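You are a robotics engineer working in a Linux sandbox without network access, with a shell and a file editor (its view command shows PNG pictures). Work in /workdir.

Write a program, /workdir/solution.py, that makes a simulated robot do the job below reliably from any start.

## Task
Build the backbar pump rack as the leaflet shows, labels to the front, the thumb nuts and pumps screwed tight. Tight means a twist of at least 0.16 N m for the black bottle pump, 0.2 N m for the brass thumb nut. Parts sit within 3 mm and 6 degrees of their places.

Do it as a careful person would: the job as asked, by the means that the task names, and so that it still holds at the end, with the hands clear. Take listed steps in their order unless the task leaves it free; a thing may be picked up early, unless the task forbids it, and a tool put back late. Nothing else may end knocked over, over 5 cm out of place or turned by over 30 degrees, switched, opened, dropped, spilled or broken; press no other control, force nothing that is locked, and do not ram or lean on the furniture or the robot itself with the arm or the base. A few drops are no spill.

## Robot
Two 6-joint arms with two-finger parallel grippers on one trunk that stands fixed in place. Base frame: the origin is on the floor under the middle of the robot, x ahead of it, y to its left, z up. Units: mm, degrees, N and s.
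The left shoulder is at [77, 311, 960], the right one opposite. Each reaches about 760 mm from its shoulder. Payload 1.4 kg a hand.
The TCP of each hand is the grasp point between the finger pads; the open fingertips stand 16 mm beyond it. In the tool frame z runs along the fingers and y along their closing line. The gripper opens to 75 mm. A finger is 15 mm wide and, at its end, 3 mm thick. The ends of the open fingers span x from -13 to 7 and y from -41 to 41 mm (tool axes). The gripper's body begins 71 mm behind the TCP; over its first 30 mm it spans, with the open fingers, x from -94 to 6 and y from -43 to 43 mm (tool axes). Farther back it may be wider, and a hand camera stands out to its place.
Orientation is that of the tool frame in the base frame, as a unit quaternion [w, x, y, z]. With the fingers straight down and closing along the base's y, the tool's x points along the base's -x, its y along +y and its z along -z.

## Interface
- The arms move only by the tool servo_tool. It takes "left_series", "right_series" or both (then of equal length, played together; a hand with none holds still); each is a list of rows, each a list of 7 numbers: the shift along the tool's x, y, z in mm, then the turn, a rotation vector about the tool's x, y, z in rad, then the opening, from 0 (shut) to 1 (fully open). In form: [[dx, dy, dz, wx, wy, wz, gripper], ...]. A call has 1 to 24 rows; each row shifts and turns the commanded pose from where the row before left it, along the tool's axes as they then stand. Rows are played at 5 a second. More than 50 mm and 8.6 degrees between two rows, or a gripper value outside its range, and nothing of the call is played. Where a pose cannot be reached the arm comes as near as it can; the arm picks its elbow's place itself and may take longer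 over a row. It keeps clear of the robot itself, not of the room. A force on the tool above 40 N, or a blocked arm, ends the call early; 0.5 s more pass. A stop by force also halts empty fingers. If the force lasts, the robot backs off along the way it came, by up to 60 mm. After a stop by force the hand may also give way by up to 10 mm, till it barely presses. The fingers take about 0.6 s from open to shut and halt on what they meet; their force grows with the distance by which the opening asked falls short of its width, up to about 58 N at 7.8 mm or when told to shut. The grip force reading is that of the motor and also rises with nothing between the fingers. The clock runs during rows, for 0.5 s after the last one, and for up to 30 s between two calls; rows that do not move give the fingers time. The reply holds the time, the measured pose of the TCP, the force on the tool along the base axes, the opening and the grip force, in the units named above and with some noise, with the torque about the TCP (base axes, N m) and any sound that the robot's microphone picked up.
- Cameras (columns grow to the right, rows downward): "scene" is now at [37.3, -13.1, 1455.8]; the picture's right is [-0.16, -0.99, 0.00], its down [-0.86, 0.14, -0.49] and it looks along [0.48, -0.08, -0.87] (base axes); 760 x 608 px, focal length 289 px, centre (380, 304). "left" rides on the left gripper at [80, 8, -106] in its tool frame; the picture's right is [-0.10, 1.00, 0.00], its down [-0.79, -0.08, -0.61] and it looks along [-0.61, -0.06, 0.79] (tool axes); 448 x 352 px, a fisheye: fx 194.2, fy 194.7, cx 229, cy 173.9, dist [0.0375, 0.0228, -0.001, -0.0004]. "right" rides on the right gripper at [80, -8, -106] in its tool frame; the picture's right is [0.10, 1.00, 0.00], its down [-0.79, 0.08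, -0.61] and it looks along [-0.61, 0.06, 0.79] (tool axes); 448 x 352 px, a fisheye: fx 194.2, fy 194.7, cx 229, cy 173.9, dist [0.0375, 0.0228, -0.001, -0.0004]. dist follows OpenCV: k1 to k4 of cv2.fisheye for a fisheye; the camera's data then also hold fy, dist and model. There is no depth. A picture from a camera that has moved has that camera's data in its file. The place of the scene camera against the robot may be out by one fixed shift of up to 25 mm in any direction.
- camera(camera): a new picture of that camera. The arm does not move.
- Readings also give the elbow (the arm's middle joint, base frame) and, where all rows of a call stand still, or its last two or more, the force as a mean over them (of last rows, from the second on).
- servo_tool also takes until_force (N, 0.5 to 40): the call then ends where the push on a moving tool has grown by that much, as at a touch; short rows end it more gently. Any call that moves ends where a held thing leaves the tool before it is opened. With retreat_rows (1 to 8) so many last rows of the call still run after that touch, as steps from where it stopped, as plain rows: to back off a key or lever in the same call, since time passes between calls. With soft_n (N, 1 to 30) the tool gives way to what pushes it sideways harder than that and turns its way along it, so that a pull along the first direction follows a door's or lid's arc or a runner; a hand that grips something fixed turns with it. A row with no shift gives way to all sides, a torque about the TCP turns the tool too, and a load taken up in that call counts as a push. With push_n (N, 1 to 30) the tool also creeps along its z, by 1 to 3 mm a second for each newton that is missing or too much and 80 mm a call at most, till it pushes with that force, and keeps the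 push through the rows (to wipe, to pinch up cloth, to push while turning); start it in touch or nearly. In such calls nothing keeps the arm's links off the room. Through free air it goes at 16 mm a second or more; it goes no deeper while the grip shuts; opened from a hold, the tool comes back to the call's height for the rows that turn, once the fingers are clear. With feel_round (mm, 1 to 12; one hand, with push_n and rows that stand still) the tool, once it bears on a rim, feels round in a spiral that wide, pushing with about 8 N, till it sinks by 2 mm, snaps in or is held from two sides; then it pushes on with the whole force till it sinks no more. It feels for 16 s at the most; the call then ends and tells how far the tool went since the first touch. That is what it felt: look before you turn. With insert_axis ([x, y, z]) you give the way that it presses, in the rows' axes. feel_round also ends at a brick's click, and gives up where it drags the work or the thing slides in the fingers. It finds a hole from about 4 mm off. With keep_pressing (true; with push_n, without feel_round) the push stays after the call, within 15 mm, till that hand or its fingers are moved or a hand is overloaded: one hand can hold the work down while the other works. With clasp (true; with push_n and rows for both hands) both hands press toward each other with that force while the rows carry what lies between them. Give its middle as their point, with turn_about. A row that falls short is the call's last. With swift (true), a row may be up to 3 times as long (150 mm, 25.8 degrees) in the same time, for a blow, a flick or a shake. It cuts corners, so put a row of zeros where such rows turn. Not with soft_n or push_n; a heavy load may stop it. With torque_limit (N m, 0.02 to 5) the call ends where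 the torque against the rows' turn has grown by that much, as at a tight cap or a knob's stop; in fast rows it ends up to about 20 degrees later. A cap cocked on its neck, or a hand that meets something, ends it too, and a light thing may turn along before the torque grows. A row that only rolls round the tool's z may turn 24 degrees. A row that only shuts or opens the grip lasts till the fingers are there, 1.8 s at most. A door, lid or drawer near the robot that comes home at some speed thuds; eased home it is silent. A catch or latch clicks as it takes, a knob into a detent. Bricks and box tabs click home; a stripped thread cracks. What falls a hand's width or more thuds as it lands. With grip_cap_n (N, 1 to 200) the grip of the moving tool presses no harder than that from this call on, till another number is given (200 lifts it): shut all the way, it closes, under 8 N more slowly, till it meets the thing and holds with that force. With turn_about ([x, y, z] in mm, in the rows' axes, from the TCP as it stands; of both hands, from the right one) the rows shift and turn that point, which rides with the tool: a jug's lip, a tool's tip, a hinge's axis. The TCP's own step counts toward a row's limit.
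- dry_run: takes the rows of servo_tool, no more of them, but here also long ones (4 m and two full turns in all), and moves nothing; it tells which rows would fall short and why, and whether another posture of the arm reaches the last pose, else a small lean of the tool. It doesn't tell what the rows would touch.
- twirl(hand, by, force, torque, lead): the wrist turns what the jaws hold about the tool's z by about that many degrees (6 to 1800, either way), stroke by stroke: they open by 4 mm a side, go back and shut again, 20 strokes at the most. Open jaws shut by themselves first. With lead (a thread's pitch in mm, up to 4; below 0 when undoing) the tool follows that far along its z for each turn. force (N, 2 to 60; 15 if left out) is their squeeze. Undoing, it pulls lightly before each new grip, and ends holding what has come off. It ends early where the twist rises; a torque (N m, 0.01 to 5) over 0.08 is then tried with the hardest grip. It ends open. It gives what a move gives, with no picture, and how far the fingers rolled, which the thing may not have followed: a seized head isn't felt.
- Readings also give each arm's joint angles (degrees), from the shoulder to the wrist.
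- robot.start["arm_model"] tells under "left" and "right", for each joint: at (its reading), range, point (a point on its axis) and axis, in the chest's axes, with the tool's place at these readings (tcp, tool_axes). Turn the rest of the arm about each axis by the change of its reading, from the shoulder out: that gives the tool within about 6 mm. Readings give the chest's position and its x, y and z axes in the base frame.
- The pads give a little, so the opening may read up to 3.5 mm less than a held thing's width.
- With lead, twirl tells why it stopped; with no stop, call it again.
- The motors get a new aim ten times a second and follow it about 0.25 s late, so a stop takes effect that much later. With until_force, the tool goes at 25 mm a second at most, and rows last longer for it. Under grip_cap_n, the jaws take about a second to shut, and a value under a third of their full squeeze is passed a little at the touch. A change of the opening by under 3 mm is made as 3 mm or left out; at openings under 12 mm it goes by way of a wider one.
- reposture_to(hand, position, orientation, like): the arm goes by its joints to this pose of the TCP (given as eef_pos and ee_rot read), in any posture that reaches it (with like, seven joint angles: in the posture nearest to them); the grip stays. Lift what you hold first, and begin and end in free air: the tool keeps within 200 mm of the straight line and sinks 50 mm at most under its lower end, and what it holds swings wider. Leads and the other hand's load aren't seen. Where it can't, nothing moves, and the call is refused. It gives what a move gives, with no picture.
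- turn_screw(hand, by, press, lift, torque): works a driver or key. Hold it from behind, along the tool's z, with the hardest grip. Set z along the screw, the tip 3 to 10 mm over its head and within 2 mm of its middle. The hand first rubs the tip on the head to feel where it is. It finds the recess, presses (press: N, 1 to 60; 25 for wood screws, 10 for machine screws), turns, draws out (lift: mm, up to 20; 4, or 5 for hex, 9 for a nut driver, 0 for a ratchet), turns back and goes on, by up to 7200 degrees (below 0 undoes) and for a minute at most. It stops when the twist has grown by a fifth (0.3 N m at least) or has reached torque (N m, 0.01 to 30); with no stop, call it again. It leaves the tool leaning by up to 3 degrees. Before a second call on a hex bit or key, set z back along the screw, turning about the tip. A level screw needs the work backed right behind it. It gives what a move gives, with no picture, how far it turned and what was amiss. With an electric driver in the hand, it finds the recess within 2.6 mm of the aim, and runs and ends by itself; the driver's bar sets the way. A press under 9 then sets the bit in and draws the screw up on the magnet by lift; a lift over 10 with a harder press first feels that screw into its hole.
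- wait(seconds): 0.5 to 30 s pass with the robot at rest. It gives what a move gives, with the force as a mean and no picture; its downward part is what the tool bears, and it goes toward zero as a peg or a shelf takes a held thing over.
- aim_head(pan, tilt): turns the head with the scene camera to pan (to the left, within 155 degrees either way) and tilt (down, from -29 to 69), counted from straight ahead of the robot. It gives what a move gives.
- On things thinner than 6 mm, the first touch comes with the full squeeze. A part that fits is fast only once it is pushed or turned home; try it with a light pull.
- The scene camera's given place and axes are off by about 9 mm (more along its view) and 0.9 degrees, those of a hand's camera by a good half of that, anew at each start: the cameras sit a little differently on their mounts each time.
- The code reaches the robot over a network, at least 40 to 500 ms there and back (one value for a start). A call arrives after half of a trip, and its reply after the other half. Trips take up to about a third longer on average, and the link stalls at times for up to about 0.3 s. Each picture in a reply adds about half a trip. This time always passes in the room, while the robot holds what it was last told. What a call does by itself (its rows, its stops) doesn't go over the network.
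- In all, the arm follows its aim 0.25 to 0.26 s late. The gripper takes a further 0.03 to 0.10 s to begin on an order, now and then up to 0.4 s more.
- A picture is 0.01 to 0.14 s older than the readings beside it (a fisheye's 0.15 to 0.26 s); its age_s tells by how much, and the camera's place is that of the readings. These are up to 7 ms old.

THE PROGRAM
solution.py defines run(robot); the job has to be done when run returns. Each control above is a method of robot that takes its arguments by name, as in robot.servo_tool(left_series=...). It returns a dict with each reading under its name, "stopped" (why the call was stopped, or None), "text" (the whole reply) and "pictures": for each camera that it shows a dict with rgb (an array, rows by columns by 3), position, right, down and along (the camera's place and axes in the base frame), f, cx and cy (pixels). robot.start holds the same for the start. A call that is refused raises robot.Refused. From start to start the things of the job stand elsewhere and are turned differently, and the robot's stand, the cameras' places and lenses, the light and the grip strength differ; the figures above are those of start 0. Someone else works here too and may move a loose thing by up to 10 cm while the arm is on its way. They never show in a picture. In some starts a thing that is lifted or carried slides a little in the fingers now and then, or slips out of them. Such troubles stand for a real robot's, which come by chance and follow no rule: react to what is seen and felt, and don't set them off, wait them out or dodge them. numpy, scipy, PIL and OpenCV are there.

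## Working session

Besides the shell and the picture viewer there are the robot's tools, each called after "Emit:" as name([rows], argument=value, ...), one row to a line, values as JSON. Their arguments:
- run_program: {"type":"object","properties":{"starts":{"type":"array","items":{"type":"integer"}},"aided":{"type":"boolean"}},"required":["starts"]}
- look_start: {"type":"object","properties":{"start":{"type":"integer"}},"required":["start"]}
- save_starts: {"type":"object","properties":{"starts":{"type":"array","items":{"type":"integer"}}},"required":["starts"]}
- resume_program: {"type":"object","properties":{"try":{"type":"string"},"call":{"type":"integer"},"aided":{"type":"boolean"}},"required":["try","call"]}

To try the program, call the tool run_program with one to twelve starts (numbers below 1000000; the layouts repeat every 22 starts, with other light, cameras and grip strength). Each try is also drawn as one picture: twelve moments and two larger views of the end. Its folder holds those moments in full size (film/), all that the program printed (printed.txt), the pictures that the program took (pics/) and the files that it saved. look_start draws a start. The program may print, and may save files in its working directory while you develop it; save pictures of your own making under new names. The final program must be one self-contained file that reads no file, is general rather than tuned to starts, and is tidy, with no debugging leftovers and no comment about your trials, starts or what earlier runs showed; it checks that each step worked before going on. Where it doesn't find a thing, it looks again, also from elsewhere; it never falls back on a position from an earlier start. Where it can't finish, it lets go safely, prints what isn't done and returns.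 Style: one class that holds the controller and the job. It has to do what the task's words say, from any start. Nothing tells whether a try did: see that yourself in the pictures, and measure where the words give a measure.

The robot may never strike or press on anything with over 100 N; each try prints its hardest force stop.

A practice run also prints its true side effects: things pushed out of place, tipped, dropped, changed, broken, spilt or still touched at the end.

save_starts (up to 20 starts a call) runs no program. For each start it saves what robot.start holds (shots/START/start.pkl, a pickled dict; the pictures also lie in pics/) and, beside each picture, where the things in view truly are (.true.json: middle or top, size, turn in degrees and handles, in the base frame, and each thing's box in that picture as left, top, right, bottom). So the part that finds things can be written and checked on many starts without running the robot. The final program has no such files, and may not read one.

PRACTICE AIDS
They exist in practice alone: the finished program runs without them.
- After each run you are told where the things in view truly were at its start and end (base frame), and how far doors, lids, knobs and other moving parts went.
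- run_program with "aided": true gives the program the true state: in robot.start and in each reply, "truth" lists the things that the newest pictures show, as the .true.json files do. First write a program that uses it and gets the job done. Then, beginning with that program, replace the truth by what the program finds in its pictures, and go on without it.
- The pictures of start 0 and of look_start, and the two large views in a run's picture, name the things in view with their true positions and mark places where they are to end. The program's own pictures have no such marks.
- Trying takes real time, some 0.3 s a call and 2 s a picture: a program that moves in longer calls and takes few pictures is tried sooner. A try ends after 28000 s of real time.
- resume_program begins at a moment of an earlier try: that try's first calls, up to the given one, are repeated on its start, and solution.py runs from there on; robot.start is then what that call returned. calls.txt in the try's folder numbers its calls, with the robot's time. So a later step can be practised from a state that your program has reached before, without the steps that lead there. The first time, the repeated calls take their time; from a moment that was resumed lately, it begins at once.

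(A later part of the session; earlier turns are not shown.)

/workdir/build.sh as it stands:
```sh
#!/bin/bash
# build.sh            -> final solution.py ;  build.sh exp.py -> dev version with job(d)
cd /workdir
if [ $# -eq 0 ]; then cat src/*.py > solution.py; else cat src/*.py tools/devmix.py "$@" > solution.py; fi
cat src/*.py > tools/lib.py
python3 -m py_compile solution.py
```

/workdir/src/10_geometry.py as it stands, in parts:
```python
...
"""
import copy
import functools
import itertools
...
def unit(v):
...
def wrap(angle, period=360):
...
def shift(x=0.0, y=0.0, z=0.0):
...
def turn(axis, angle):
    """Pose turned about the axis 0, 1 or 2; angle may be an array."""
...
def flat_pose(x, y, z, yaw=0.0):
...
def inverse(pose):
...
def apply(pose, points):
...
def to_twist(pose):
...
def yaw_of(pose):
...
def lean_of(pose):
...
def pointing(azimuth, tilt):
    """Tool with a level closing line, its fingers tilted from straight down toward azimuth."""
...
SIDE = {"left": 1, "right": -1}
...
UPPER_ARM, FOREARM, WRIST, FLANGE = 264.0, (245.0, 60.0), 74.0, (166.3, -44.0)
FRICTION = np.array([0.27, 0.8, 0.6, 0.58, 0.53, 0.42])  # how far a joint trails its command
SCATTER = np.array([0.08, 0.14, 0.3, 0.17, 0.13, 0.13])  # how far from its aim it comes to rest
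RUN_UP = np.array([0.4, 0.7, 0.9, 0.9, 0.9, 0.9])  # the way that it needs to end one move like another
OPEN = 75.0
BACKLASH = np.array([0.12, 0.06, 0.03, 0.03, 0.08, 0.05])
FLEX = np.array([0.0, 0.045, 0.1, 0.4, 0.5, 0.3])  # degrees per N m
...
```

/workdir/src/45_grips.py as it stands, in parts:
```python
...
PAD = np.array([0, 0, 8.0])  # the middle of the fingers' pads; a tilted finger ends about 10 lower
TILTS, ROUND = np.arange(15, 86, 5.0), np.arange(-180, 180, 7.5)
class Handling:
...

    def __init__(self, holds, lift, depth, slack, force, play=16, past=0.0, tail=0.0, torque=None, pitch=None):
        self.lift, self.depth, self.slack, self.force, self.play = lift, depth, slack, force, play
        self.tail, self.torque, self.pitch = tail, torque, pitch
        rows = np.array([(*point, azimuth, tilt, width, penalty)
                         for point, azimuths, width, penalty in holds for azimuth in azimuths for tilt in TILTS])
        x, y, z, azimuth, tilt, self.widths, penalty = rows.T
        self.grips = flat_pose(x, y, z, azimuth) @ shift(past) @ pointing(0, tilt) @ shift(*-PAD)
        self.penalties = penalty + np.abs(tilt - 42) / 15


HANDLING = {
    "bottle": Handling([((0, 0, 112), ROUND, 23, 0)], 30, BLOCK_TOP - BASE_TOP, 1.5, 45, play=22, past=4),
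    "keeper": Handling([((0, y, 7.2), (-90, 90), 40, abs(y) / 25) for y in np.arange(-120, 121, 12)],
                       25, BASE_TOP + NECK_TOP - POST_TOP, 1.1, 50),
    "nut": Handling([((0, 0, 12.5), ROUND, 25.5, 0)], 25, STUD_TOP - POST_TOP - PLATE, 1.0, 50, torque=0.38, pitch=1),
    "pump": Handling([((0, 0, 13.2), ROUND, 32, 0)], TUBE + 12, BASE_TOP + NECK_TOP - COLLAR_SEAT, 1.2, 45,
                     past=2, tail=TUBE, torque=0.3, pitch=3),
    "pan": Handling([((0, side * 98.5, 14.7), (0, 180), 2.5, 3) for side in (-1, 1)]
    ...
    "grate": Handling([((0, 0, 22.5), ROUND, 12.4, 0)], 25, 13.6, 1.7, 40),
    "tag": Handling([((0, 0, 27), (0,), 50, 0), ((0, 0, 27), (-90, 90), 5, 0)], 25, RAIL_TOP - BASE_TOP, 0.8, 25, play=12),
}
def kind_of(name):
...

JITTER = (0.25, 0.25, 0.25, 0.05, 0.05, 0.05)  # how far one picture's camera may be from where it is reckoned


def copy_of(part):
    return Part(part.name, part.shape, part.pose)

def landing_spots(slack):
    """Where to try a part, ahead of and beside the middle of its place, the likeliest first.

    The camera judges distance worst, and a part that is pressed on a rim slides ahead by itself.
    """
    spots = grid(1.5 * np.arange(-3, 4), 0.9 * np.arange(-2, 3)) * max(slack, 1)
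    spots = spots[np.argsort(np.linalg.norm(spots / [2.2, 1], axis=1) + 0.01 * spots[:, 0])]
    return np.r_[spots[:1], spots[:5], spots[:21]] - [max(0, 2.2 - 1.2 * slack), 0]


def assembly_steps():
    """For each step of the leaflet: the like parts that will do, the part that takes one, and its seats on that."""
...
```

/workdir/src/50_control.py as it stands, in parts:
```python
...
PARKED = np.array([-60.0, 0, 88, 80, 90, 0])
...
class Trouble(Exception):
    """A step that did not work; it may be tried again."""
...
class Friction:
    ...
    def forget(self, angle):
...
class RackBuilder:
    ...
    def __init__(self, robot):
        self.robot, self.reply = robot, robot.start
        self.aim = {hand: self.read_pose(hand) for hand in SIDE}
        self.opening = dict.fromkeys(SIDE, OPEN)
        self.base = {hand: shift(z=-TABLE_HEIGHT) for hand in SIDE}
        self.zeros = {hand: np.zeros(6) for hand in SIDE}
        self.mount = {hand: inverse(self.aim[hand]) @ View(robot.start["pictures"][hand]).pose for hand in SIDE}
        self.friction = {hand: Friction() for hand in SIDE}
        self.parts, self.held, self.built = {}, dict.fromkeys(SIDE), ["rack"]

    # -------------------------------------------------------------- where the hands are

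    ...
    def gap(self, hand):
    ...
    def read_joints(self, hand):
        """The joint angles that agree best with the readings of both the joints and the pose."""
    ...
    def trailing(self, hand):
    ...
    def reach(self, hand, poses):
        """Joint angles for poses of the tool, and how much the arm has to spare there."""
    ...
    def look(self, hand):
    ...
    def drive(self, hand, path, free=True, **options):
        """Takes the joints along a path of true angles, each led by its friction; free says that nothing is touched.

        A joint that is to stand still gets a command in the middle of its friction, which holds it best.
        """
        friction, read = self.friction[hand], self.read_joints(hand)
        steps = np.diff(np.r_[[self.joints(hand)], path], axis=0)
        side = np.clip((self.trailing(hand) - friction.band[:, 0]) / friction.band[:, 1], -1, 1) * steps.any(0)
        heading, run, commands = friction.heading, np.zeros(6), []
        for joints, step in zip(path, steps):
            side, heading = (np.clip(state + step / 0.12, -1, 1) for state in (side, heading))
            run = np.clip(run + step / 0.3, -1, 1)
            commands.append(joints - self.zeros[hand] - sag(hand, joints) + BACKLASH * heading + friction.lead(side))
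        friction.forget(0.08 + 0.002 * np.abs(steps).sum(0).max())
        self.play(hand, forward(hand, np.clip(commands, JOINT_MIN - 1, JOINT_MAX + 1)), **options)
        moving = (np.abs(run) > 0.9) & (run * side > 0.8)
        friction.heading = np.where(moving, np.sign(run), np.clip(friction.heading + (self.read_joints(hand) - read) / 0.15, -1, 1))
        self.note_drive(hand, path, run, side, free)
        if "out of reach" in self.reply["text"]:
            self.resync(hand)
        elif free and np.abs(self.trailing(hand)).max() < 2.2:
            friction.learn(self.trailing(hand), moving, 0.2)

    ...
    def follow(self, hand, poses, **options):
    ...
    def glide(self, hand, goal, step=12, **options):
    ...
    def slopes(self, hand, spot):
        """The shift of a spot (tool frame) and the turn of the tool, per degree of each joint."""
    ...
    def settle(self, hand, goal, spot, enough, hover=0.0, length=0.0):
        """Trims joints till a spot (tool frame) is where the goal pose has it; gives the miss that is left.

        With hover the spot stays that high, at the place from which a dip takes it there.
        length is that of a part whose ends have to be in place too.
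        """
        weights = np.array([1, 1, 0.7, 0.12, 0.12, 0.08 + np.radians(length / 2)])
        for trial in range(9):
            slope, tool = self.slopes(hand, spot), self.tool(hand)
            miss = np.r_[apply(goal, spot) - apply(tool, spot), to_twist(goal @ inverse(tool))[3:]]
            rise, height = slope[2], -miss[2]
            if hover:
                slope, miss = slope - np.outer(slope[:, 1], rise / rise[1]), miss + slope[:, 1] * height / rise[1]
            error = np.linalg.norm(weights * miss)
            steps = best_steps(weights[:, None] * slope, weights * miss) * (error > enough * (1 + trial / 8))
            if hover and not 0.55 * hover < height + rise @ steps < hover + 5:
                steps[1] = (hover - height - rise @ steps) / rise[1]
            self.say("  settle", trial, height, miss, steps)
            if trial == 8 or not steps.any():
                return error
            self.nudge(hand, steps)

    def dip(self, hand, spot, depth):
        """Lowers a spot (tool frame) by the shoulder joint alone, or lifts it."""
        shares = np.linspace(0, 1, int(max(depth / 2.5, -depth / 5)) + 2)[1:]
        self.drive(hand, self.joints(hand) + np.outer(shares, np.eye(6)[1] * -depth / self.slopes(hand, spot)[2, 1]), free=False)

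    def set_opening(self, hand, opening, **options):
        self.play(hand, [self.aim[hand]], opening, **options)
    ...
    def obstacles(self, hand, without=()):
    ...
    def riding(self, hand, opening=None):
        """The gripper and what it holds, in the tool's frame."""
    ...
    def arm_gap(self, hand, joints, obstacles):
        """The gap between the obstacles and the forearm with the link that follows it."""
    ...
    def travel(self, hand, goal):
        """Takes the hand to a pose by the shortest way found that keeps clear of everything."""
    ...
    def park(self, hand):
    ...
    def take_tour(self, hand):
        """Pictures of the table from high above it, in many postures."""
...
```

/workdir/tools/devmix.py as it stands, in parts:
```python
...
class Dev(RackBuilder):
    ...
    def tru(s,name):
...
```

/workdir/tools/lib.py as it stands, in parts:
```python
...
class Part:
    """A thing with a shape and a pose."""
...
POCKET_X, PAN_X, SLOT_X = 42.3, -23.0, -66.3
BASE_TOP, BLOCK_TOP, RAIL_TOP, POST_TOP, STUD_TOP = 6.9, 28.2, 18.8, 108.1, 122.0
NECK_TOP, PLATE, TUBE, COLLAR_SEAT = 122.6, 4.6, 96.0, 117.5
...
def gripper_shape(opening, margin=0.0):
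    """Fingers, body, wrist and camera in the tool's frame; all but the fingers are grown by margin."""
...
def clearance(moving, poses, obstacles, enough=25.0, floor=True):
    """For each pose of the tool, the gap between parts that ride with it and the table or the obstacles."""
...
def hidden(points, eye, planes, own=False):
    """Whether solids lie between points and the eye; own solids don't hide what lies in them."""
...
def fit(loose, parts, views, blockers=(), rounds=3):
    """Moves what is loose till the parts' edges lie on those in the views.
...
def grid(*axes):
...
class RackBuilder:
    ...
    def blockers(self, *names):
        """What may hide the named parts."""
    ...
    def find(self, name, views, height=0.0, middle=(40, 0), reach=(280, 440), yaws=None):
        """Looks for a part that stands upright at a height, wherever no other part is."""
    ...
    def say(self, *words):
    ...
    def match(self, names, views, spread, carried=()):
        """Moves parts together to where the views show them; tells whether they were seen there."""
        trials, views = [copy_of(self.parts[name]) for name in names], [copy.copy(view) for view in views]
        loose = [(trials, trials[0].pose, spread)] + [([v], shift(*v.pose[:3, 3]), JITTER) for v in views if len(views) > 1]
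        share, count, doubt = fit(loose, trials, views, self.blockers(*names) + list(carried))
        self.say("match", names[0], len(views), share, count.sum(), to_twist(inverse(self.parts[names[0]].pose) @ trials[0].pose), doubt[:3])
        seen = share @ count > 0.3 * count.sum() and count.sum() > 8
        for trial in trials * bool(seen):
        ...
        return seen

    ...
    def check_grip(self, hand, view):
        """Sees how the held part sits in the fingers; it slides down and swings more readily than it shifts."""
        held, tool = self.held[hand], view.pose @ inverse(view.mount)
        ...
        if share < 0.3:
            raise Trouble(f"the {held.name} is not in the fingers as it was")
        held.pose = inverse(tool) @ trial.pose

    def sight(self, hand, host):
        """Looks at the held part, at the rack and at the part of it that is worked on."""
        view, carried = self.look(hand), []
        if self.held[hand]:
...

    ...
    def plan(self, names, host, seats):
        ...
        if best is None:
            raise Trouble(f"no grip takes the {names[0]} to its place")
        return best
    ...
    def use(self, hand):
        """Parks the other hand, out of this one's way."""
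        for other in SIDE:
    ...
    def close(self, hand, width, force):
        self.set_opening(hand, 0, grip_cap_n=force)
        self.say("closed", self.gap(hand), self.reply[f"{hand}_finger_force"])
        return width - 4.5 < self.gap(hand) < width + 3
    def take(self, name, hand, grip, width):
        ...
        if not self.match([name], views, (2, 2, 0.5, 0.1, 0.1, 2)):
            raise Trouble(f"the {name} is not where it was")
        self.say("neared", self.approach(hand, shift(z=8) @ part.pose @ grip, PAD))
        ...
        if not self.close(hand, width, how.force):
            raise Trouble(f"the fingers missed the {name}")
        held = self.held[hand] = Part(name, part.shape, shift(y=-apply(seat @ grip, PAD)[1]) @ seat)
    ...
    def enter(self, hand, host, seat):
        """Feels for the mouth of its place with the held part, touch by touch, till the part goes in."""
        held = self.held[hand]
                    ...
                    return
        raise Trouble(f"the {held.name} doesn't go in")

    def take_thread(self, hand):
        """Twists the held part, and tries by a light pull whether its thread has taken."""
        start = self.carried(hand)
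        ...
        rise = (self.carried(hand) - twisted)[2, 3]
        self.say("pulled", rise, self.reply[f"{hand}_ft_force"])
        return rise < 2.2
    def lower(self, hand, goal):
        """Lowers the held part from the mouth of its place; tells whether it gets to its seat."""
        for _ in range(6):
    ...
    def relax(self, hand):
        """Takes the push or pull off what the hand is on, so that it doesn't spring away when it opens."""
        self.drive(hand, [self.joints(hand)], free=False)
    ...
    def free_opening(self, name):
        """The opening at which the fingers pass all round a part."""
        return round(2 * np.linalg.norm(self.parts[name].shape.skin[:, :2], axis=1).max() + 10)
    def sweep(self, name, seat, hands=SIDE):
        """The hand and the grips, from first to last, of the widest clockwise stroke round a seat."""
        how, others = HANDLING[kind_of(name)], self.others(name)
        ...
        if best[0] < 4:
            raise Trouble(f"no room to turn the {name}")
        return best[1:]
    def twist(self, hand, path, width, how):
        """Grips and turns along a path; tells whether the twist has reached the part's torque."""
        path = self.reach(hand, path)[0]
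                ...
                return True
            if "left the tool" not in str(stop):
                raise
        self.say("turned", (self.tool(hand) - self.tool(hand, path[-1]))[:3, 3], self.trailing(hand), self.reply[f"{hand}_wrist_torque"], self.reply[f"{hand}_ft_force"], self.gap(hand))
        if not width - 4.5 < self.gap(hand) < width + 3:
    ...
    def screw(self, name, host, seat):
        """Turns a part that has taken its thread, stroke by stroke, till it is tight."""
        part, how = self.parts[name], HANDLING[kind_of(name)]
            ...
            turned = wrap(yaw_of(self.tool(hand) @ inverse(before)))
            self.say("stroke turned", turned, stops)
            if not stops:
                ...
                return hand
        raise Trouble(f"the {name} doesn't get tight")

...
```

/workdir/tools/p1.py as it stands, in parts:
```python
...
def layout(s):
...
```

```bash
cd /workdir
python3 - <<'E'
p='src/10_geometry.py';s=open(p).read()
s=s.replace("[0.27, 0.8, 0.6, 0.58, 0.53, 0.42]","[0.27, 0.9, 0.62, 0.56, 0.53, 0.42]").replace("RUN_UP = np.array([0.4, 0.7,","RUN_UP = np.array([0.4, 0.9,")
s=s.replace("BACKLASH = np.array([0.12,","BACKLASH = np.array([0.13,")
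open(p,'w').write(s)
p='src/50_control.py';s=open(p).read()
s=s.replace("(self.read_joints(hand) - read) / 0.15, -1, 1))","(self.read_joints(hand) - read) / BACKLASH, -1, 1))")
s=s.replace("if hover and not 0.55 * hover < height + rise @ steps < hover + 5:","if hover and not -5.5 < height + rise @ steps - hover < 7:")
s=s.replace('''    def dip(self, hand, spot, depth):
        """Lowers a spot (tool frame) by the shoulder joint alone, or lifts it."""
        shares = np.linspace(0, 1, int(max(depth / 2.5, -depth / 5)) + 2)[1:]
        self.drive(hand, self.joints(hand) + np.outer(shares, np.eye(6)[1] * -depth / self.slopes(hand, spot)[2, 1]), free=False)
''','''    def dip(self, hand, spot, depth):
        """Lowers a spot (tool frame) by the shoulder joint alone, or lifts it."""
        shares = np.linspace(0, 1, int(max(depth / 2.5, -depth / 5)) + 2)[1:]
        step = np.eye(6)[1] * -depth / self.slopes(hand, spot)[2, 1]
        self.drive(hand, self.joints(hand) + np.outer(shares, step), free=depth < 0)
''')
open(p,'w').write(s)
p='src/45_grips.py';s=open(p).read()
s=s.replace("penalty + np.abs(tilt - 42) / 15","penalty + ((tilt - 42) / 17) ** 2").replace("torque=0.38","torque=0.32").replace("torque=0.3,","torque=0.27,")
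s=s.replace('''def landing_spots(slack):
    """Where to try a part, ahead of and beside the middle of its place, the likeliest first.

    The camera judges distance worst, and a part that is pressed on a rim slides ahead by itself.
    """
    spots = grid(1.5 * np.arange(-3, 4), 0.9 * np.arange(-2, 3)) * max(slack, 1)
    spots = spots[np.argsort(np.linalg.norm(spots / [2.2, 1], axis=1) + 0.01 * spots[:, 0])]
    return np.r_[spots[:1], spots[:5], spots[:21]] - [max(0, 2.2 - 1.2 * slack), 0]
''','''def landing_spots(slack):
    """Where to try a part, ahead of and beside the middle of its place, the likeliest first.

    The camera judges distance worst, and a part that is pressed on a rim slides ahead by itself.
    """
    spots = grid(1.3 * np.arange(-3, 4), 1.0 * np.arange(-2, 3)) * max(slack, 1)
    spots = spots[np.argsort(np.linalg.norm(spots / [1.7, 1], axis=1) + 0.01 * spots[:, 0])]
    return np.r_[spots[:1], spots[:5], spots[:19]] - [0.4, 0]
''')
open(p,'w').write(s)
E
cat > src/70_handling.py <<'E'

    # -------------------------------------------------------------- keeping track

    def match(self, names, views, spread, carried=()):
        """Moves parts together to where the views show them; tells whether they were seen there.

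        All but the first may also shift a little by themselves.
        """
        trials, views = [copy_of(self.parts[name]) for name in names], [copy.copy(view) for view in views]
        loose = ([(trials, trials[0].pose, spread)] + [([trial], trial.pose, PLAY) for trial in trials[1:]]
                 + [([view], shift(*view.pose[:3, 3]), JITTER) for view in views if len(views) > 1])
        share, count, doubt = fit(loose, trials, views, self.blockers(*names) + list(carried))
        self.say("match", names[0], len(views), share, count.sum(), to_twist(inverse(self.parts[names[0]].pose) @ trials[0].pose), doubt[:3])
        seen = share @ count > 0.3 * count.sum() and count.sum() > 5
        for trial in trials * bool(seen):
            self.parts[trial.name].pose = trial.pose
        return seen

    def confirm(self, name, views, spread):
        """Locates a part from some views, of which the last one has to show it by itself."""
        if not (self.match([name], views[-1:], spread * np.array([2, 2, 0.5, 0.1, 0.1, 2]))
                and self.match([name], views, (1.5, 1.5, 0.5, 0.1, 0.1, 1.5))):
            raise Trouble(f"the {name} is not where it was")

    def carried(self, hand):
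        return self.tool(hand) @ self.held[hand].pose

    def check_grip(self, hand, view):
        """Sees how the held part sits in the fingers; it slides down and swings more readily than it shifts."""
        held, tool = self.held[hand], view.pose @ inverse(view.mount)
        frame, trials = flat_pose(*apply(tool, PAD), yaw_of(tool)), []
        for spread in ((0.4, 0.4, 2, 0.6, 2.5, 0.6), (2, 0.6, 6, 2, 10, 2)):
            trial = Part(held.name, held.shape, tool @ held.taken)
            (share,), (count,), doubt = fit([([trial], frame, spread)], [trial], [view], self.blockers())
            self.say("in hand", held.name, share, count, to_twist(inverse(frame) @ trial.pose @ inverse(tool @ held.taken) @ frame), doubt, self.gap(hand))
            trials.append((share - 0.08 * len(trials), trial))
            if share > 0.42:
                break
        share, trial = max(trials, key=lambda pair: pair[0])
        if share < 0.25:
            raise Trouble(f"the {held.name} is not in the fingers as it was")
        held.pose = inverse(tool) @ trial.pose
        if trial is not trials[0][1]:
            held.taken = held.pose

    def sight(self, hand, host):
        """Looks at the held part, at the rack and at the part of it that is worked on."""
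        view, carried = self.look(hand), []
        if self.held[hand]:
            self.check_grip(hand, view)
            carried = [Part("load", self.held[hand].shape, self.carried(hand))]
        if not any(self.match(self.built, [view], scale * np.array([1.2, 1.2, 0.6, 0.12, 0.12, 0.4]), carried) for scale in (1, 4)):
            raise Trouble("the rack is not where it was")
        if host != "rack":
            self.match([host], [view], (0.6, 0.6, 0.2, 0.2, 0.2, 0.7), carried)
        self.judge(hand)
        return view

    def viewpoints(self, hand, name, pose):
        """Tool poses from which to see a part: high above it, then on either side of the line of sight at a pose."""
        spot, others = apply(pose, PAD), self.obstacles(hand)
        azimuth, tilt, distance = grid(ROUND[::2], (10, 25, 40, 55), (55, 90, 130, 190)).T
        poses = shift(*spot) @ pointing(azimuth, tilt) @ shift(z=-distance)
        joints, spare = self.reach(hand, poses)
        eyes, ahead = apply(poses, self.mount[hand][:3, 3]), unit(spot - apply(pose, self.mount[hand][:3, 3]))
        across, height = np.cross(ahead, unit(spot - eyes)), np.minimum(poses[:, 2, 3], eyes[:, 2] - 20)
        ease = -np.abs(joints - self.reach(hand, pose)[0]).max(1) / 180 - np.abs(joints[:, 4] - 90) ** 3 / 2e6
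        worth = ease + 170 * np.linalg.norm(across, axis=1) / np.linalg.norm(spot - eyes, axis=1)
        planes = np.concatenate([p.planes(3) for p in others if p.name != name])

        def best(worth, allowed):
            return list(itertools.islice((i for i in np.argsort(-worth) if allowed[i] and spare[i] > 8
                                          and not hidden(spot[None], eyes[i], planes, own=True)[0]
                                          and clearance(self.riding(hand), poses[[i]], others)[0] > 18
                                          and self.arm_gap(hand, joints[i], others) > 10), 1))

        sides = sorted(best(worth, across[:, 2] > 0.25) + best(worth, across[:, 2] < -0.25),
                       key=lambda i: np.abs(joints[i] - self.joints(hand)).max())
        return poses[best(ease + np.minimum(height, 160) / 40 - distance / 200, height > 80) + sides]

    # -------------------------------------------------------------- taking

    def plan(self, parts, goals, how):
        """The best way, of those not tried in vain, by which one of some like parts gets to one of the goal poses."""
        options = []
        for part, hand, (k, goal) in itertools.product(parts, SIDE, enumerate(goals)):
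            take, put = part.pose @ how.grips, goal @ shift(z=how.depth if how.torque else 0) @ how.grips
            last = goal @ flat_pose(0, 0, how.depth - 3, -45) @ how.grips if how.torque else put
            poses = np.stack([take, shift(z=15) @ take @ shift(z=-25), shift(z=how.lift) @ take, last, last @ shift(z=-30),
                              shift(z=how.depth + how.tail + 18) @ goal @ how.grips, put], 1)
            joints, spare = self.reach(hand, poses)
            ease = (-10 * np.exp(-spare[:, [0, 3, 6]].min(1).clip(0) / 30) - 4 * np.exp(-spare.min(1).clip(0) / 8)
                    - how.penalties - lean_of(goal) / 3 - np.abs(joints[..., 4] - 90).max(1) ** 3 / 1e5)
            for tried in self.tried:
                if tried.name == part.name and tried.hand == hand:
                    ease -= 5 * np.exp(-np.abs(how.grips[:, :3, 2] - tried.grip[:3, 2]).sum(1) / 0.5)
            options += [(ease[i], part, hand, k, i, poses[i], joints[i]) for i in np.flatnonzero(spare.min(1) > 2)]
        best, top = None, -np.inf
        for ease, part, hand, k, i, poses, joints in sorted(options, key=lambda o: -o[0]):
            if ease + 10 <= top:
                break
            others = self.others(part.name)
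            gripper = Part("gripper", gripper_shape(round(how.widths[i] + how.play), 2), np.eye(4))
            planes = np.concatenate([p.planes() for p in others])
            ease -= 3 * sum(hidden(apply(pose, [PAD]), apply(pose, self.mount[hand][:3, 3]), planes, own=True)[0] for pose in poses[[0, 6]])
            if ease + 10 <= top:
                continue
            room = min(10, *clearance([gripper], shift(z=7) @ poses, others), *(self.arm_gap(hand, q, others) for q in joints[[0, 3]]))
            if (room > 1 and ease + room > top and clearance([gripper], poses[[0, 1, 3, 4]], others).min() > 0.5
                    and self.can_close(Part(part.name, part.shape, inverse(how.grips[i])), how.widths[i])):
                best, top = Plan(part.name, hand, how.grips[i], how.widths[i], k, ease + room), ease + room
                self.report = np.array([top, room, self.reach(hand, poses)[1].min(), self.reach(hand, poses[[0, 6]])[1].min()])
        return best

    @staticmethod
    def can_close(held, width):
        return clearance([Part("gripper", gripper_shape(round(width + 4)), np.eye(4))], [np.eye(4)], [held], floor=False)[0] > 0.5

    def use(self, hand):
        """Parks the other hand, out of this one's way."""
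        for other in SIDE:
            if other != hand and np.abs(self.joints(other) - PARKED).max() > 6:
                self.park(other)

    def take(self, plan):
        """Picks a part up."""
        name, hand, grip, width = plan[:4]
        part, how, views = self.parts[name], HANDLING[kind_of(name)], []
        self.say("plan", name, hand, self.report, yaw_of(part.pose @ grip @ turn(2, 180)), 180 - lean_of(grip), width)
        self.use(hand)
        self.opening[hand] = width + how.play
        for pose in self.viewpoints(hand, name, part.pose @ grip):
            self.travel(hand, pose)
            views.append(self.look(hand))
            self.confirm(name, views, 1.5 if len(views) == 1 else 1)
        self.travel(hand, shift(z=15) @ part.pose @ grip @ shift(z=-25))
        self.glide(hand, shift(z=13) @ part.pose @ grip, 8)
        self.confirm(name, views[-2:] + [self.look(hand)], 1)
        self.tried.append(plan)
        self.settle(hand, part.pose @ grip, PAD, 1.5, hover=10)
        self.say("neared", self.settle(hand, part.pose @ grip, PAD, 1.2))
        seat = inverse(self.tool(hand)) @ part.pose
        self.set_opening(hand, 0, grip_cap_n=how.force)
        self.say("closed", self.gap(hand), self.reply[f"{hand}_finger_force"])
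        if not max(width - 4.5, 0.4) < self.gap(hand) < width + 3:
            raise Trouble(f"the fingers missed the {name}")
        held = self.held[hand] = Part(name, part.shape, shift(y=-apply(seat @ grip, PAD)[1]) @ seat)
        held.taken, held.source, held.width = held.pose, part.pose, width
        del self.parts[name]
        self.friction[hand].forget(0.2)
        self.glide(hand, shift(z=how.lift) @ self.tool(hand), 8)
        self.check_grip(hand, self.look(hand))

    # -------------------------------------------------------------- putting

    def move_part(self, hand, pose, step=3, **options):
        self.glide(hand, pose @ inverse(self.held[hand].pose), step, **options)

    def hover(self, hand, pose, enough):
        """Brings the held part to where a dip takes it to a pose."""
        held = self.held[hand]
        length = np.ptp(held.shape.skin[:, 1])
        return self.settle(hand, pose @ inverse(held.pose), held.pose[:3, 3], enough, 9, length * (length > 40))

    def enter(self, hand, host, seat):
        """Feels for the mouth of its place with the held part, touch by touch, till the part goes in."""
        held = self.held[hand]
        how = HANDLING[kind_of(held.name)]
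        for touch, spot in enumerate(landing_spots(how.slack)):
            offset = shift(*apply(turn(2, yaw_of(self.tool(hand)) + 180), np.r_[spot, how.depth]))
            self.hover(hand, offset @ self.parts[host].pose @ seat, 1.5 * how.slack)
            self.sight(hand, host)
            error = self.hover(hand, offset @ self.parts[host].pose @ seat, 0.45 * how.slack)
            if touch == 0:
                self.mark(f"{held.name} hovers", hand=hand, host=host, seat=seat)
            goal = self.parts[host].pose @ seat
            self.dip(hand, held.pose[:3, 3], (self.carried(hand) - goal)[2, 3] - how.depth + 5.5)
            at = (self.carried(hand) - goal)[:3, 3] - how.depth * Z
            self.say("touched", touch, spot, error, apply(turn(2, -yaw_of(self.tool(hand)) + 180), at), self.trailing(hand), self.truly(held.name))
            if at[2] < -1.2 + 0.12 * touch and np.linalg.norm(at[:2]) < 4 + how.slack + 0.1 * touch:
                if self.take_thread(hand) if how.torque else self.lower(hand, goal):
                    return
            self.dip(hand, held.pose[:3, 3], (self.carried(hand) - goal)[2, 3] - how.depth - 11)
        raise Trouble(f"the {held.name} doesn't go in")

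    def take_thread(self, hand):
        """Twists the held part, and tries by a light pull whether its thread has taken."""
        start = self.carried(hand)
        self.follow(hand, shift(z=-2) @ start @ turn(2, np.arange(-5, -46, -5.0)) @ inverse(self.held[hand].pose), free=False)
        twisted = self.carried(hand)
        self.say("twisted", (twisted - start)[:3, 3], self.truly(self.held[hand].name))
        if np.linalg.norm((twisted - start)[:2, 3]) < 4.5:
            self.move_part(hand, shift(z=11) @ twisted, 3.5, free=False)
            rise = (self.carried(hand) - twisted)[2, 3]
            self.say("pulled", rise, self.reply[f"{hand}_ft_force"])
            if rise < 2.2:
                return True
        self.move_part(hand, shift(z=12) @ self.carried(hand), 4)
        self.move_part(hand, shift(z=14) @ start)
        return False

    def lower(self, hand, goal):
        """Lowers the held part from the mouth of its place; tells whether it gets to its seat."""
        for _ in range(6):
            now = self.carried(hand)
            height = max(now[2, 3] - goal[2, 3] - 9, -3)
            self.move_part(hand, shift(*(now - goal)[:2, 3] / 2, height) @ goal, 2, free=False)
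            left = (self.carried(hand) - goal)[2, 3]
            self.say("lowered", height, to_twist(inverse(goal) @ self.carried(hand)), self.trailing(hand))
            if left < 1.2 or left > now[2, 3] - goal[2, 3] - 1.5:
                break
        return left < 2.8

    def relax(self, hand):
        """Takes the push or pull off what the hand is on, so that it doesn't spring away when it opens."""
        self.drive(hand, [self.joints(hand)], free=False)

    def let_go(self, hand):
        held = self.held[hand]
        self.relax(hand)
        self.parts[held.name], self.held[hand] = Part(held.name, held.shape, self.carried(hand)), None
        self.set_opening(hand, held.width + HANDLING[kind_of(held.name)].play)
        self.friction[hand].forget(0.2)
        self.withdraw(hand)

    def withdraw(self, hand):
        self.glide(hand, shift(z=6) @ self.tool(hand) @ shift(z=-30), 8)

    def put(self, hand, host, seat):
        """Carries the held part to a seat on the host, and sets it in."""
        how = HANDLING[kind_of(self.held[hand].name)]

        def over(height):
            return shift(z=how.depth + height) @ self.parts[host].pose @ seat @ inverse(self.held[hand].pose)

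        self.travel(hand, over(how.tail + 12 if how.tail else 24))
        self.sight(hand, host)
        for height in (how.tail + 6, how.tail - 20, 12) if how.tail else (12,):
            self.glide(hand, over(height), 6)
        self.enter(hand, host, seat)
        self.let_go(hand)

    def check_seat(self, hand, name, host, seat):
        """Looks whether a part that was let go sits in its place."""
        part, how = self.parts[name], HANDLING[kind_of(name)]
        view = self.sight(hand, host)
        goal = self.parts[host].pose @ seat
        yaw = yaw_of(inverse(goal) @ part.pose)
        part.pose = goal @ (flat_pose(0, 0, how.depth - 3, yaw) if how.torque else turn(2, 180 * round(yaw / 180)))
        before = part.pose
        seen = self.match([name], [view], (0.7, 0.7, 1.5, 0.7, 0.7, 3 if how.torque else 0.7))
        off = to_twist(inverse(before) @ part.pose)
        if not seen or np.linalg.norm(off[:3]) > 3 or lean_of(part.pose) > 4:
            raise Trouble(f"the {name} doesn't sit in its place")

    def set_down(self, hand, pose):
        """Stands the held part on the table or on its support."""
        how = HANDLING[kind_of(self.held[hand].name)]
        self.travel(hand, shift(z=how.lift + 4) @ pose @ inverse(self.held[hand].pose))
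        self.check_grip(hand, self.look(hand))
        self.hover(hand, shift(z=how.lift - 14) @ pose, 1)
        self.lower(hand, pose)
        self.let_go(hand)

    # -------------------------------------------------------------- screwing

    def free_opening(self, name):
        """The opening at which the fingers pass all round a part."""
        return round(2 * np.linalg.norm(self.parts[name].shape.skin[:, :2], axis=1).max() + 10)

    def sweep(self, name, seat):
        """The hand and the grips, from first to last, of the widest clockwise stroke round a seat."""
        how, others = HANDLING[kind_of(name)], self.others(name)
        gripper = Part("gripper", gripper_shape(self.free_opening(name), 3), np.eye(4))
        best, top = None, 2.5
        for hand, row in itertools.product(SIDE, range(2, len(TILTS))):
            poses = seat @ how.grips[row::len(TILTS)][::-1]
            joints, spare = self.reach(hand, np.stack([poses, shift(z=15) @ poses], 1))
            good = (spare.min(1) > 6) & (np.abs(joints[:, 0, 4] - 90) < 68)
            if good.sum() > top:
                good[good] = clearance([gripper], shift(z=3) @ poses[good], others) > 2.5
                good[good] = [self.arm_gap(hand, q, others) > 3 for q in joints[good, 0]]
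                runs = ndimage.label(good)[0]
                run = np.flatnonzero(good & (runs == np.argmax(np.bincount(runs, good))))
                run = run[max(len(run) - 19, 0) // 2:][:19]
                worth = len(run) - 3 * np.exp(-spare[run, 0].min(initial=99) / 30) - row / 10
                if worth > top:
                    best, top = (hand, inverse(seat) @ poses[run]), worth
        if best is None:
            raise Trouble(f"no room to turn the {name}")
        return best

    def twist(self, hand, path, how):
        """Grips and turns along a path; tells whether the twist has reached the part's torque."""
        path = self.reach(hand, path)[0]
        try:
            self.drive(hand, np.r_[[self.joints(hand)], path], free=False, openings=0, grip_cap_n=how.force, torque_limit=how.torque)
        except Stopped as stop:
            if "torque" in str(stop):
                return True
            if "left the tool" not in str(stop):
                raise
        self.say("turned", (self.tool(hand) - self.tool(hand, path[-1]))[:3, 3], self.trailing(hand), self.reply[f"{hand}_wrist_torque"], self.reply[f"{hand}_ft_force"], self.gap(hand))
        return False

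    def screw(self, name, host, seat):
        """Turns a part that has taken its thread, stroke by stroke, till it is tight."""
        part, how = self.parts[name], HANDLING[kind_of(name)]
        hand, grips = self.sweep(name, shift(*(self.parts[host].pose @ seat)[:3, 3]))
        self.say("sweep", hand, len(grips), wrap(yaw_of(grips[0]) + 180), 180 - lean_of(grips[0]))
        self.use(hand)
        opening = self.opening[hand] = self.free_opening(name)

        def stroke():
            axis = (self.parts[host].pose @ seat)[:3, 3]
            poses = shift(*axis[:2], max(axis[2], part.pose[2, 3] - 0.5)) @ grips
            first = next(i for i, pose in enumerate(poses)
                         if i == len(poses) - 3 or self.can_close(Part(name, part.shape, inverse(pose) @ part.pose), how.widths[0]))
            return poses[first:]

        def height():
            view = self.sight(hand, host)
            part.pose = flat_pose(*(self.parts[host].pose @ seat)[:2, 3], part.pose[2, 3], yaw_of(part.pose))
            if not self.match([name], [view], (0.3, 0.3, 1, 0, 0, 12 if stops else 6)):
                raise Trouble(f"the {name} is not on its thread")
            return (part.pose - self.parts[host].pose @ seat)[2, 3]

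        self.travel(hand, stroke()[0] @ shift(z=-32))
        self.glide(hand, stroke()[0], 5)
        stops = 0
        for count in range(int(1.5 * how.depth / how.pitch * 48 / (len(grips) - 2)) + 6):
            if (how.tail or stops or count % 3 == 0) and height() > 1.8:
                stops = 0
            if stops == 2:
                self.mark(f"{name} tight", hand=hand, grips=grips, seat=seat, host=host)
                self.after_tight(hand, name, stroke())
                return self.withdraw(hand)
            poses = stroke()
            self.say("stroke", count, len(poses), (self.tool(hand) - poses[0])[:3, 3], (part.pose - self.parts[host].pose @ seat)[2, 3], yaw_of(part.pose), self.tru(name), self.tru("rack"))
            self.settle(hand, poses[0], PAD, 2.5)
            before = self.tool(hand)
            start = before @ shift(y=apply(inverse(before) @ poses[0], PAD)[1])
            sink = np.linspace(0, -how.pitch * len(poses) / 48, len(poses))
            stopped = self.twist(hand, shift(z=sink) @ poses @ inverse(poses[0]) @ start, how)
            turned = wrap(yaw_of(self.tool(hand) @ inverse(before)))
            self.say("stroke turned", turned, stopped)
            if not stops:
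                part.pose = part.pose @ flat_pose(0, 0, turned / 360 * how.pitch, turned)
            stops += stopped
            back = stroke()[::-1]
            back = back[np.argmin(np.abs(wrap(np.array([yaw_of(p) for p in back]) - yaw_of(self.tool(hand))))):]
            back = self.reach(hand, back[np.unique(np.r_[np.arange(len(back) - 2, 0, -2), len(back) - 1])])[0]
            path = np.r_[[self.joints(hand)] * 2, back]
            self.drive(hand, path, openings=np.r_[self.opening[hand], np.full(len(path) - 1, opening)], swift=True)
        raise Trouble(f"the {name} doesn't get tight")

    def mark(self, name, **values):
        pass

    def truly(self, name):
        pass

    def judge(self, hand):
        pass

    def after_tight(self, *a):
        pass
E
cat > src/80_job.py <<'E'

    # -------------------------------------------------------------- the job

    def fetch(self, names, goals):
        """Picks one of some like parts up by a grip that suits a goal, if need be after moving it elsewhere first."""
        how, parts = HANDLING[kind_of(names[0])], [self.parts[name] for name in names]
        plan = self.plan(parts, goals, how)
        if plan is None or plan.worth < -12:
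            relay = self.plan_relay(parts, goals, how, plan.worth + 4 if plan else -np.inf)
            if relay:
                self.take(relay[0])
                self.set_down(relay[0].hand, relay[1])
                plan = self.plan([self.parts[relay[0].name]], goals, how)
        if plan is None:
            raise Trouble(f"no grip takes the {names[0]} to its place")
        self.take(plan)
        return plan

    def plan_relay(self, parts, goals, how, least):
        """A plan that takes one of the parts to a free spot from which it can go on to a goal, and that spot."""
        flat, best = copy.copy(how), None
        flat.depth, flat.torque = 0, None
        spots = [self.parts["rack"].pose @ shift(PAN_X - 8, y, BASE_TOP) for y in (-50, 0, 50)] + self.vacated
        for part, spot in itertools.product(parts, spots):
            poses = spot @ turn(2, np.arange(0, 360, 45))
            poses = poses[clearance([Part("load", part.shape, shift(z=6))], poses, self.others(part.name), floor=False) > 5]
            first = self.plan([part], poses, flat)
            if first and first.worth > least:
                second = self.plan([Part(part.name, part.shape, poses[first.goal])], goals, how)
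                if second and min(first.worth, second.worth) > least:
                    best, least = (first, poses[first.goal]), min(first.worth, second.worth)
        return best

    def build(self, names, host, seats):
        """One step of the leaflet; after a trouble the hands are freed and the table is looked over before the next try."""
        name = None
        for attempt in range(6):
            try:
                if attempt:
                    self.recover()
                if name is None:
                    plan = self.fetch([n for n in names if n not in self.built], self.parts[host].pose @ seats)
                    source = self.held[plan.hand].source
                    self.put(plan.hand, host, seats[plan.goal])
                    self.check_seat(plan.hand, plan.name, host, seats[0])
                    name = plan.name
                    self.vacated += [shift(*source[:2, 3])] * ("bottle" in name)
                if HANDLING[kind_of(name)].torque:
                    self.screw(name, host, seats[0])
                self.built.append(name)
                return name
            except Trouble as trouble:
                self.say("TROUBLE", trouble)
                self.mark(f"trouble {names[0]} {attempt}")
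                last = trouble
        raise last

    def free_hand(self, hand):
        """Puts back what the hand still holds, and parks it."""
        held = self.held[hand]
        if held and self.gap(hand) > max(held.width - 4.5, 0.4):
            self.glide(hand, shift(z=20 + HANDLING[kind_of(held.name)].tail) @ self.tool(hand), 6)
            self.set_down(hand, held.source)
        elif np.abs(self.joints(hand) - PARKED).max() > 6:
            if held:
                self.parts[held.name], self.held[hand] = Part(held.name, held.shape, self.carried(hand)), None
                self.lost.add(held.name)
            if self.opening[hand] == 0:
                self.set_opening(hand, self.gap(hand) + 12)
            if clearance(self.riding(hand), [self.tool(hand)], self.obstacles(hand))[0] < 12:
                self.withdraw(hand)
        self.opening[hand] = self.gap(hand)
        self.park(hand)

    def recover(self):
        for hand in SIDE:
            self.free_hand(hand)
        views = [view for hand in SIDE for view in self.take_tour(hand)]
        if not self.match(self.built, views, (3, 3, 1, 0.1, 0.1, 1)):
            raise Trouble("the rack is not where it was")
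        for name in [n for n in self.parts if n not in self.built and any(kind in n for kind in HANDLING)]:
            part = self.parts[name]
            if name in self.lost or not self.match([name], views, (2, 2, 1, 0.2, 0.2, 2)):
                self.find(name, views, 0 if name in self.lost else part.pose[2, 3])
                self.lost.discard(name)

E
python3 - <<'E'
p='/workdir/src/45_grips.py';s=open(p).read()
s=s.replace('''JITTER = (0.25, 0.25, 0.25, 0.05, 0.05, 0.05)  # how far one picture's camera may be from where it is reckoned
''','''JITTER = (0.25, 0.25, 0.25, 0.05, 0.05, 0.05)  # how far one picture's camera may be from where it is reckoned
PLAY = (0.3, 0.3, 0.1, 0.05, 0.05, 0.15)  # how far a part may have shifted in the rack since the last picture
Plan = collections.namedtuple("Plan", "name hand grip width goal worth")
''')
open(p,'w').write(s)
p='/workdir/src/10_geometry.py';s=open(p).read()
s=s.replace("import copy\n","import collections\nimport copy\n")
open(p,'w').write(s)
p='/workdir/src/50_control.py';s=open(p).read()
s=s.replace('''dict.fromkeys(SIDE), ["rack"]
''','''dict.fromkeys(SIDE), ["rack"]
        self.tried, self.vacated, self.lost = [], [], set()
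''')
open(p,'w').write(s)
E
cat > tools/t4.py <<'E'
from p1 import *
for s in map(int,sys.argv[1:]):
    d,F=layout(s);out=[];t=time.time();d.mount={h:shift(80,0,-106) for h in SIDE};d.built=['rack'];d.tried=[];d.vacated=[]
    for names,host,seats in assembly_steps():
        names=[n for n in names if n not in d.built and n in d.parts]
        if not names or host not in d.built: out.append('?');continue
        how=HANDLING[kind_of(names[0])];parts=[d.parts[n] for n in names];goals=d.parts[host].pose@seats
        p=d.plan(parts,goals,how);tag=''
        if p is None or p.worth<-12:
            r=d.plan_relay(parts,goals,how,p.worth+4 if p else -np.inf)
            if r: d.parts[r[0].name].pose=r[1];p=d.plan([d.parts[r[0].name]],goals,how);tag='RELAY%d,%d:'%tuple(r[1][:2,3])
        if p:
            name=p.name;P=goals[p.goal]@p.grip
            out.append(tag+'%s%d/%d(%d,%d,%d)'%(p.hand[0],round(np.degrees(np.arctan2(P[1,2],P[0,2]))),round(180-lean_of(P)),p.worth,d.report[1],d.report[3])+('y%d r%d'%(P[1,3],lean_of(seats[p.goal])) if name in('keeper','pan') else '')+('w%d'%p.width if name in ('pan','green tag') else ''))
        else: name=names[0];out.append('--'+name)
        if 'bottle' in name: d.vacated.append(shift(*d.parts[name].pose[:2,3]))
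        d.parts[name].pose=goals[0];d.built.append(name)
        if how.torque:
            try: h,g=d.sweep(name,shift(*goals[0][:3,3]));out[-1]+='S%s%d/%d'%(h[0],len(g),round(180-lean_of(g[0])))
            except Trouble: out[-1]+='S--'
    print(s,int(F[0,3]),' '.join(out),round(time.time()-t),flush=True)
E
./build.sh && nproc && cd tools && (for s in 0 1 2 3 5 7 18 12; do OMP_NUM_THREADS=1 OPENBLAS_NUM_THREADS=1 python3 t4.py $s & done; wait)
```

```text
2
7 575 l-30/45(8,10,78) l22/60(2,10,22) l-15/55(7,10,62) l-82/56(-9,5,20)y6 r11 l0/45(5,8,32)Sl16/40 r45/50(7,8,64)Sr17/65 l0/60(7,9,65)Sl15/55 l-7/55(5,8,52)Sr10/70 l0/50(7,8,92)Sl14/40 r90/50(0,2,37)y-6 r0w2 r0/50(6,10,45) l0/30(7,9,59) l0/35(7,10,39) l0/30(7,9,56)w50 12
0 575 l-45/55(8,10,76) l-15/60(7,10,62) l15/85(-8,10,7) r80/51(-9,5,19)y-78 r11 l0/45(5,8,40)Sl13/55 r38/45(7,8,70)Sr19/65 l0/65(5,9,54)Sr14/75 r30/85(-5,10,24)Sr12/40 l0/60(5,8,69)Sl10/70 r90/45(0,3,60)y-5 r0w2 r38/50(7,9,73) l0/30(7,9,48) r0/30(7,10,47) l0/45(6,9,34)w50 13
2 525 l45/65(2,10,35) l-45/45(9,10,76) l-8/50(7,10,45) r85/50(-1,8,45)y-126 r6 l-8/50(3,8,21)Sl19/40 r53/40(7,8,77)Sr19/65 l-7/50(7,8,61)Sl16/50 l-23/55(5,8,55)Sr16/40 l-7/45(7,8,80)Sl17/40 r90/40(1,3,73)y-5 r0w2 r22/45(7,10,55) l0/30(7,9,54) l0/30(6,9,39) l0/30(6,9,40)w50 15
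3 525 l-52/60(5,10,37) l-45/45(8,10,76) l-68/45(1,9,16) r85/50(-1,8,45)y-126 r6 l15/45(3,8,19)Sl19/40 r53/40(7,8,73)Sr19/65 l-7/50(7,8,61)Sl16/50 l-23/55(5,8,55)Sr16/40 l-7/45(7,8,80)Sl17/40 r90/40(1,3,73)y-5 r0w2 r23/45(7,10,55) l0/30(6,9,37) r0/30(7,10,48) l0/30(6,9,40)w50 15
18 487 r38/75(1,8,56) r30/50(9,10,81) r-23/40(9,10,107) r90/30(4,6,77)y-3 r0 r52/35(6,8,57)Sr19/50 r75/30(6,9,44)Sr19/25 r60/50(6,7,73)Sr19/25 r60/55(5,8,60)Sr19/30 r60/60(3,8,39)Sr19/35 r90/35(2,3,81)y-4 r0w2 r-7/45(8,10,88) r0/30(8,9,102) r0/30(8,10,68) r0/30(8,9,81)w50 16
1 475 l-68/40(9,10,83) l-15/40(8,10,52) l-53/45(7,10,49) r90/40(3,6,47)y-5 r0 r60/45(5,8,41)Sl19/40 r75/35(6,8,58)Sr19/25 l-22/45(6,8,54)Sr19/50 l-23/50(5,8,41)Sr19/40 l-23/40(7,8,69)Sl19/40 r90/35(1,3,74)y-4 r0w2 r23/45(7,10,58) l-90/35(6,8,61) r90/40(6,8,66) l0/30(4,9,24)w50 16
12 475 l-38/50(8,10,69) l-60/35(8,10,82) l-53/40(8,10,64) l-90/40(1,5,28)y5 r0 l15/45(4,8,32)Sl19/30 r68/35(7,8,72)Sr19/50 l0/35(8,9,70)Sl19/40 l-30/45(7,9,62)Sr18/40 l0/30(8,9,88)Sl19/40 r90/40(1,3,56)y-5 r0w2 r7/45(5,10,32) l0/30(6,9,38) r90/40(5,8,53) l0/30(6,9,40)w50 16
5 575 l-8/50(7,10,60) l-8/65(4,9,31) r30/55(7,10,47) r80/51(-9,5,19)y-78 r11 RELAY-31,50:l-7/50(7,8,60)Sl13/55 r38/45(7,8,71)Sr19/65 l0/65(5,9,54)Sr14/75 r30/85(-5,10,24)Sr12/40 l0/60(5,8,69)Sl10/70 r90/45(0,3,60)y-5 r0w2 r38/50(6,9,54) l0/30(7,9,45) r0/30(7,10,55) r0/30(6,9,37)w50 22
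```

```bash
cd /workdir && grep -h "^cpu" runs/027*/log.txt runs/031*/log.txt; python3 - <<'E'
p='/workdir/src/80_job.py';s=open(p).read()
a=s.index("    def fetch(");b=s.index("    def build(")
s=s[:a]+'''    def fetch(self, names, goals):
        """Picks one of some like parts up by a grip that suits a goal, if need be after standing it elsewhere first."""
        how, parts = HANDLING[kind_of(names[0])], [self.parts[name] for name in names]
        plan = self.plan(parts, goals, how)
        relay = how.stands and (plan is None or plan.worth < 0) and self.plan_relay(parts, goals, how, plan)
        if relay:
            first, spot = relay
            self.take(first)
            self.set_down(first.hand, spot)
            plan = self.plan([self.parts[first.name]], goals, how)
        if plan is None:
            raise Trouble(f"no grip takes the {names[0]} to its place")
        self.take(plan)
        return plan

    def plan_relay(self, parts, goals, how, direct):
        """A plan that takes one of the parts to a free spot from which it gets to a goal more easily, and that spot."""
        flat, best, top = copy.copy(how), None, direct.worth + 5 if direct else -np.inf
        flat.depth, flat.torque = 0, None
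        spots = [self.parts["rack"].pose @ shift(PAN_X, y, BASE_TOP) for y in (-45, 0, 45)] + self.vacated
        for part, spot in itertools.product(parts, spots):
            poses = spot @ turn(2, np.arange(0, 360, 45))
            poses = poses[clearance([Part("load", part.shape, shift(z=6))], poses, self.others(part.name), floor=False) > 5]
            first = self.plan([part], poses, flat)
            second = first and self.plan([Part(part.name, part.shape, poses[first.goal])], goals, how)
            if second and second.worth + min(first.worth, 0) / 4 > top:
                best, top = (first, poses[first.goal]), second.worth + min(first.worth, 0) / 4
        return best

'''+s[b:]
open(p,'w').write(s)
p='/workdir/src/45_grips.py';s=open(p).read()
s=s.replace("play=16, past=0.0, tail=0.0, torque=None, pitch=None):","play=16, past=0.0, stands=True,\n                 tail=0.0, torque=None, pitch=None):")
s=s.replace("self.tail, self.torque, self.pitch = tail, torque, pitch","self.stands, self.tail, self.torque, self.pitch = stands, tail, torque, pitch")
s=s.replace("POST_TOP, 1.1, 50)","POST_TOP, 1.1, 50, stands=False)").replace("past=2, tail=TUBE","past=2, stands=False, tail=TUBE").replace("0.8, 25, play=12)","0.8, 25, play=12, stands=False)")
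open(p,'w').write(s)
p='/workdir/tools/t4.py';s=open(p).read()
s=s.replace("if p is None or p.worth<-12:","if how.stands and (p is None or p.worth<0):").replace("p.worth+4 if p else -np.inf","p")
s=s.replace("for names,host,seats in assembly_steps():","A=assembly_steps()\n    import os\n    for names,host,seats in [A[i] for i in eval(os.environ.get('ORD','range(14)'))]:")
open(p,'w').write(s)
E
./build.sh && cd tools && export OMP_NUM_THREADS=1 OPENBLAS_NUM_THREADS=1; (for s in 0 5 7 2; do ORD="[0,1,2,3,4,5,7,6,8]" python3 t4.py $s & done; wait)
```

```text
cpu 40.8 robot 1173.1 calls 490 rss 218 wall 2264.35
cpu 29.29 robot 329.9 calls 187 rss 166 wall 536.73
cpu 34.63 robot 842.6 calls 427 rss 220 wall 1520.78
cpu 33.8 robot 644.1 calls 292 rss 179 wall 985.13
cpu 29.41 robot 403.2 calls 216 rss 171 wall 671.71
cpu 25.79 robot 309.4 calls 163 rss 163 wall 460.09
cpu 21.01 robot 237.0 calls 141 rss 161 wall 325.54
cpu 22.18 robot 230.7 calls 137 rss 164 wall 318.45
cpu 22.66 robot 277.9 calls 157 rss 161 wall 375.52
7 575 l-30/45(8,10,78) l22/60(2,10,22) l-15/55(7,10,62) l-82/56(-9,5,20)y6 r11 l0/45(5,8,32)Sl16/40 r45/50(7,8,64)Sr17/65 l0/60(6,9,58)Sr10/70 l0/55(6,8,75)Sl14/50 l0/50(7,8,92)Sl14/40 4
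0 575 l-45/55(8,10,76) l-15/60(7,10,62) RELAY-23,0:r-15/50(8,10,65) r80/51(-9,5,19)y-78 r11 l0/45(5,8,40)Sl13/55 r38/45(7,8,70)Sr19/65 l-15/70(3,9,45)Sr12/40 l-7/60(5,8,52)Sl12/75 l0/60(5,8,69)Sl10/70 4
2 525 l45/65(2,10,35) l-45/45(9,10,76) l-8/50(7,10,45) r85/50(-1,8,45)y-126 r6 l-8/50(3,8,21)Sl19/40 r53/40(7,8,77)Sr19/65 l-15/55(5,7,52)Sr16/40 l-7/50(7,8,61)Sl15/50 l-7/45(7,8,80)Sl17/40 5
5 575 l-8/50(7,10,60) l-8/65(4,9,31) r30/55(7,10,47) r80/51(-9,5,19)y-78 r11 RELAY-68,200:l0/50(7,8,76)Sl13/55 r38/45(7,8,71)Sr19/65 l-15/70(3,9,45)Sr12/40 l-7/60(5,8,52)Sl12/75 l0/60(5,8,69)Sl10/70 11
```

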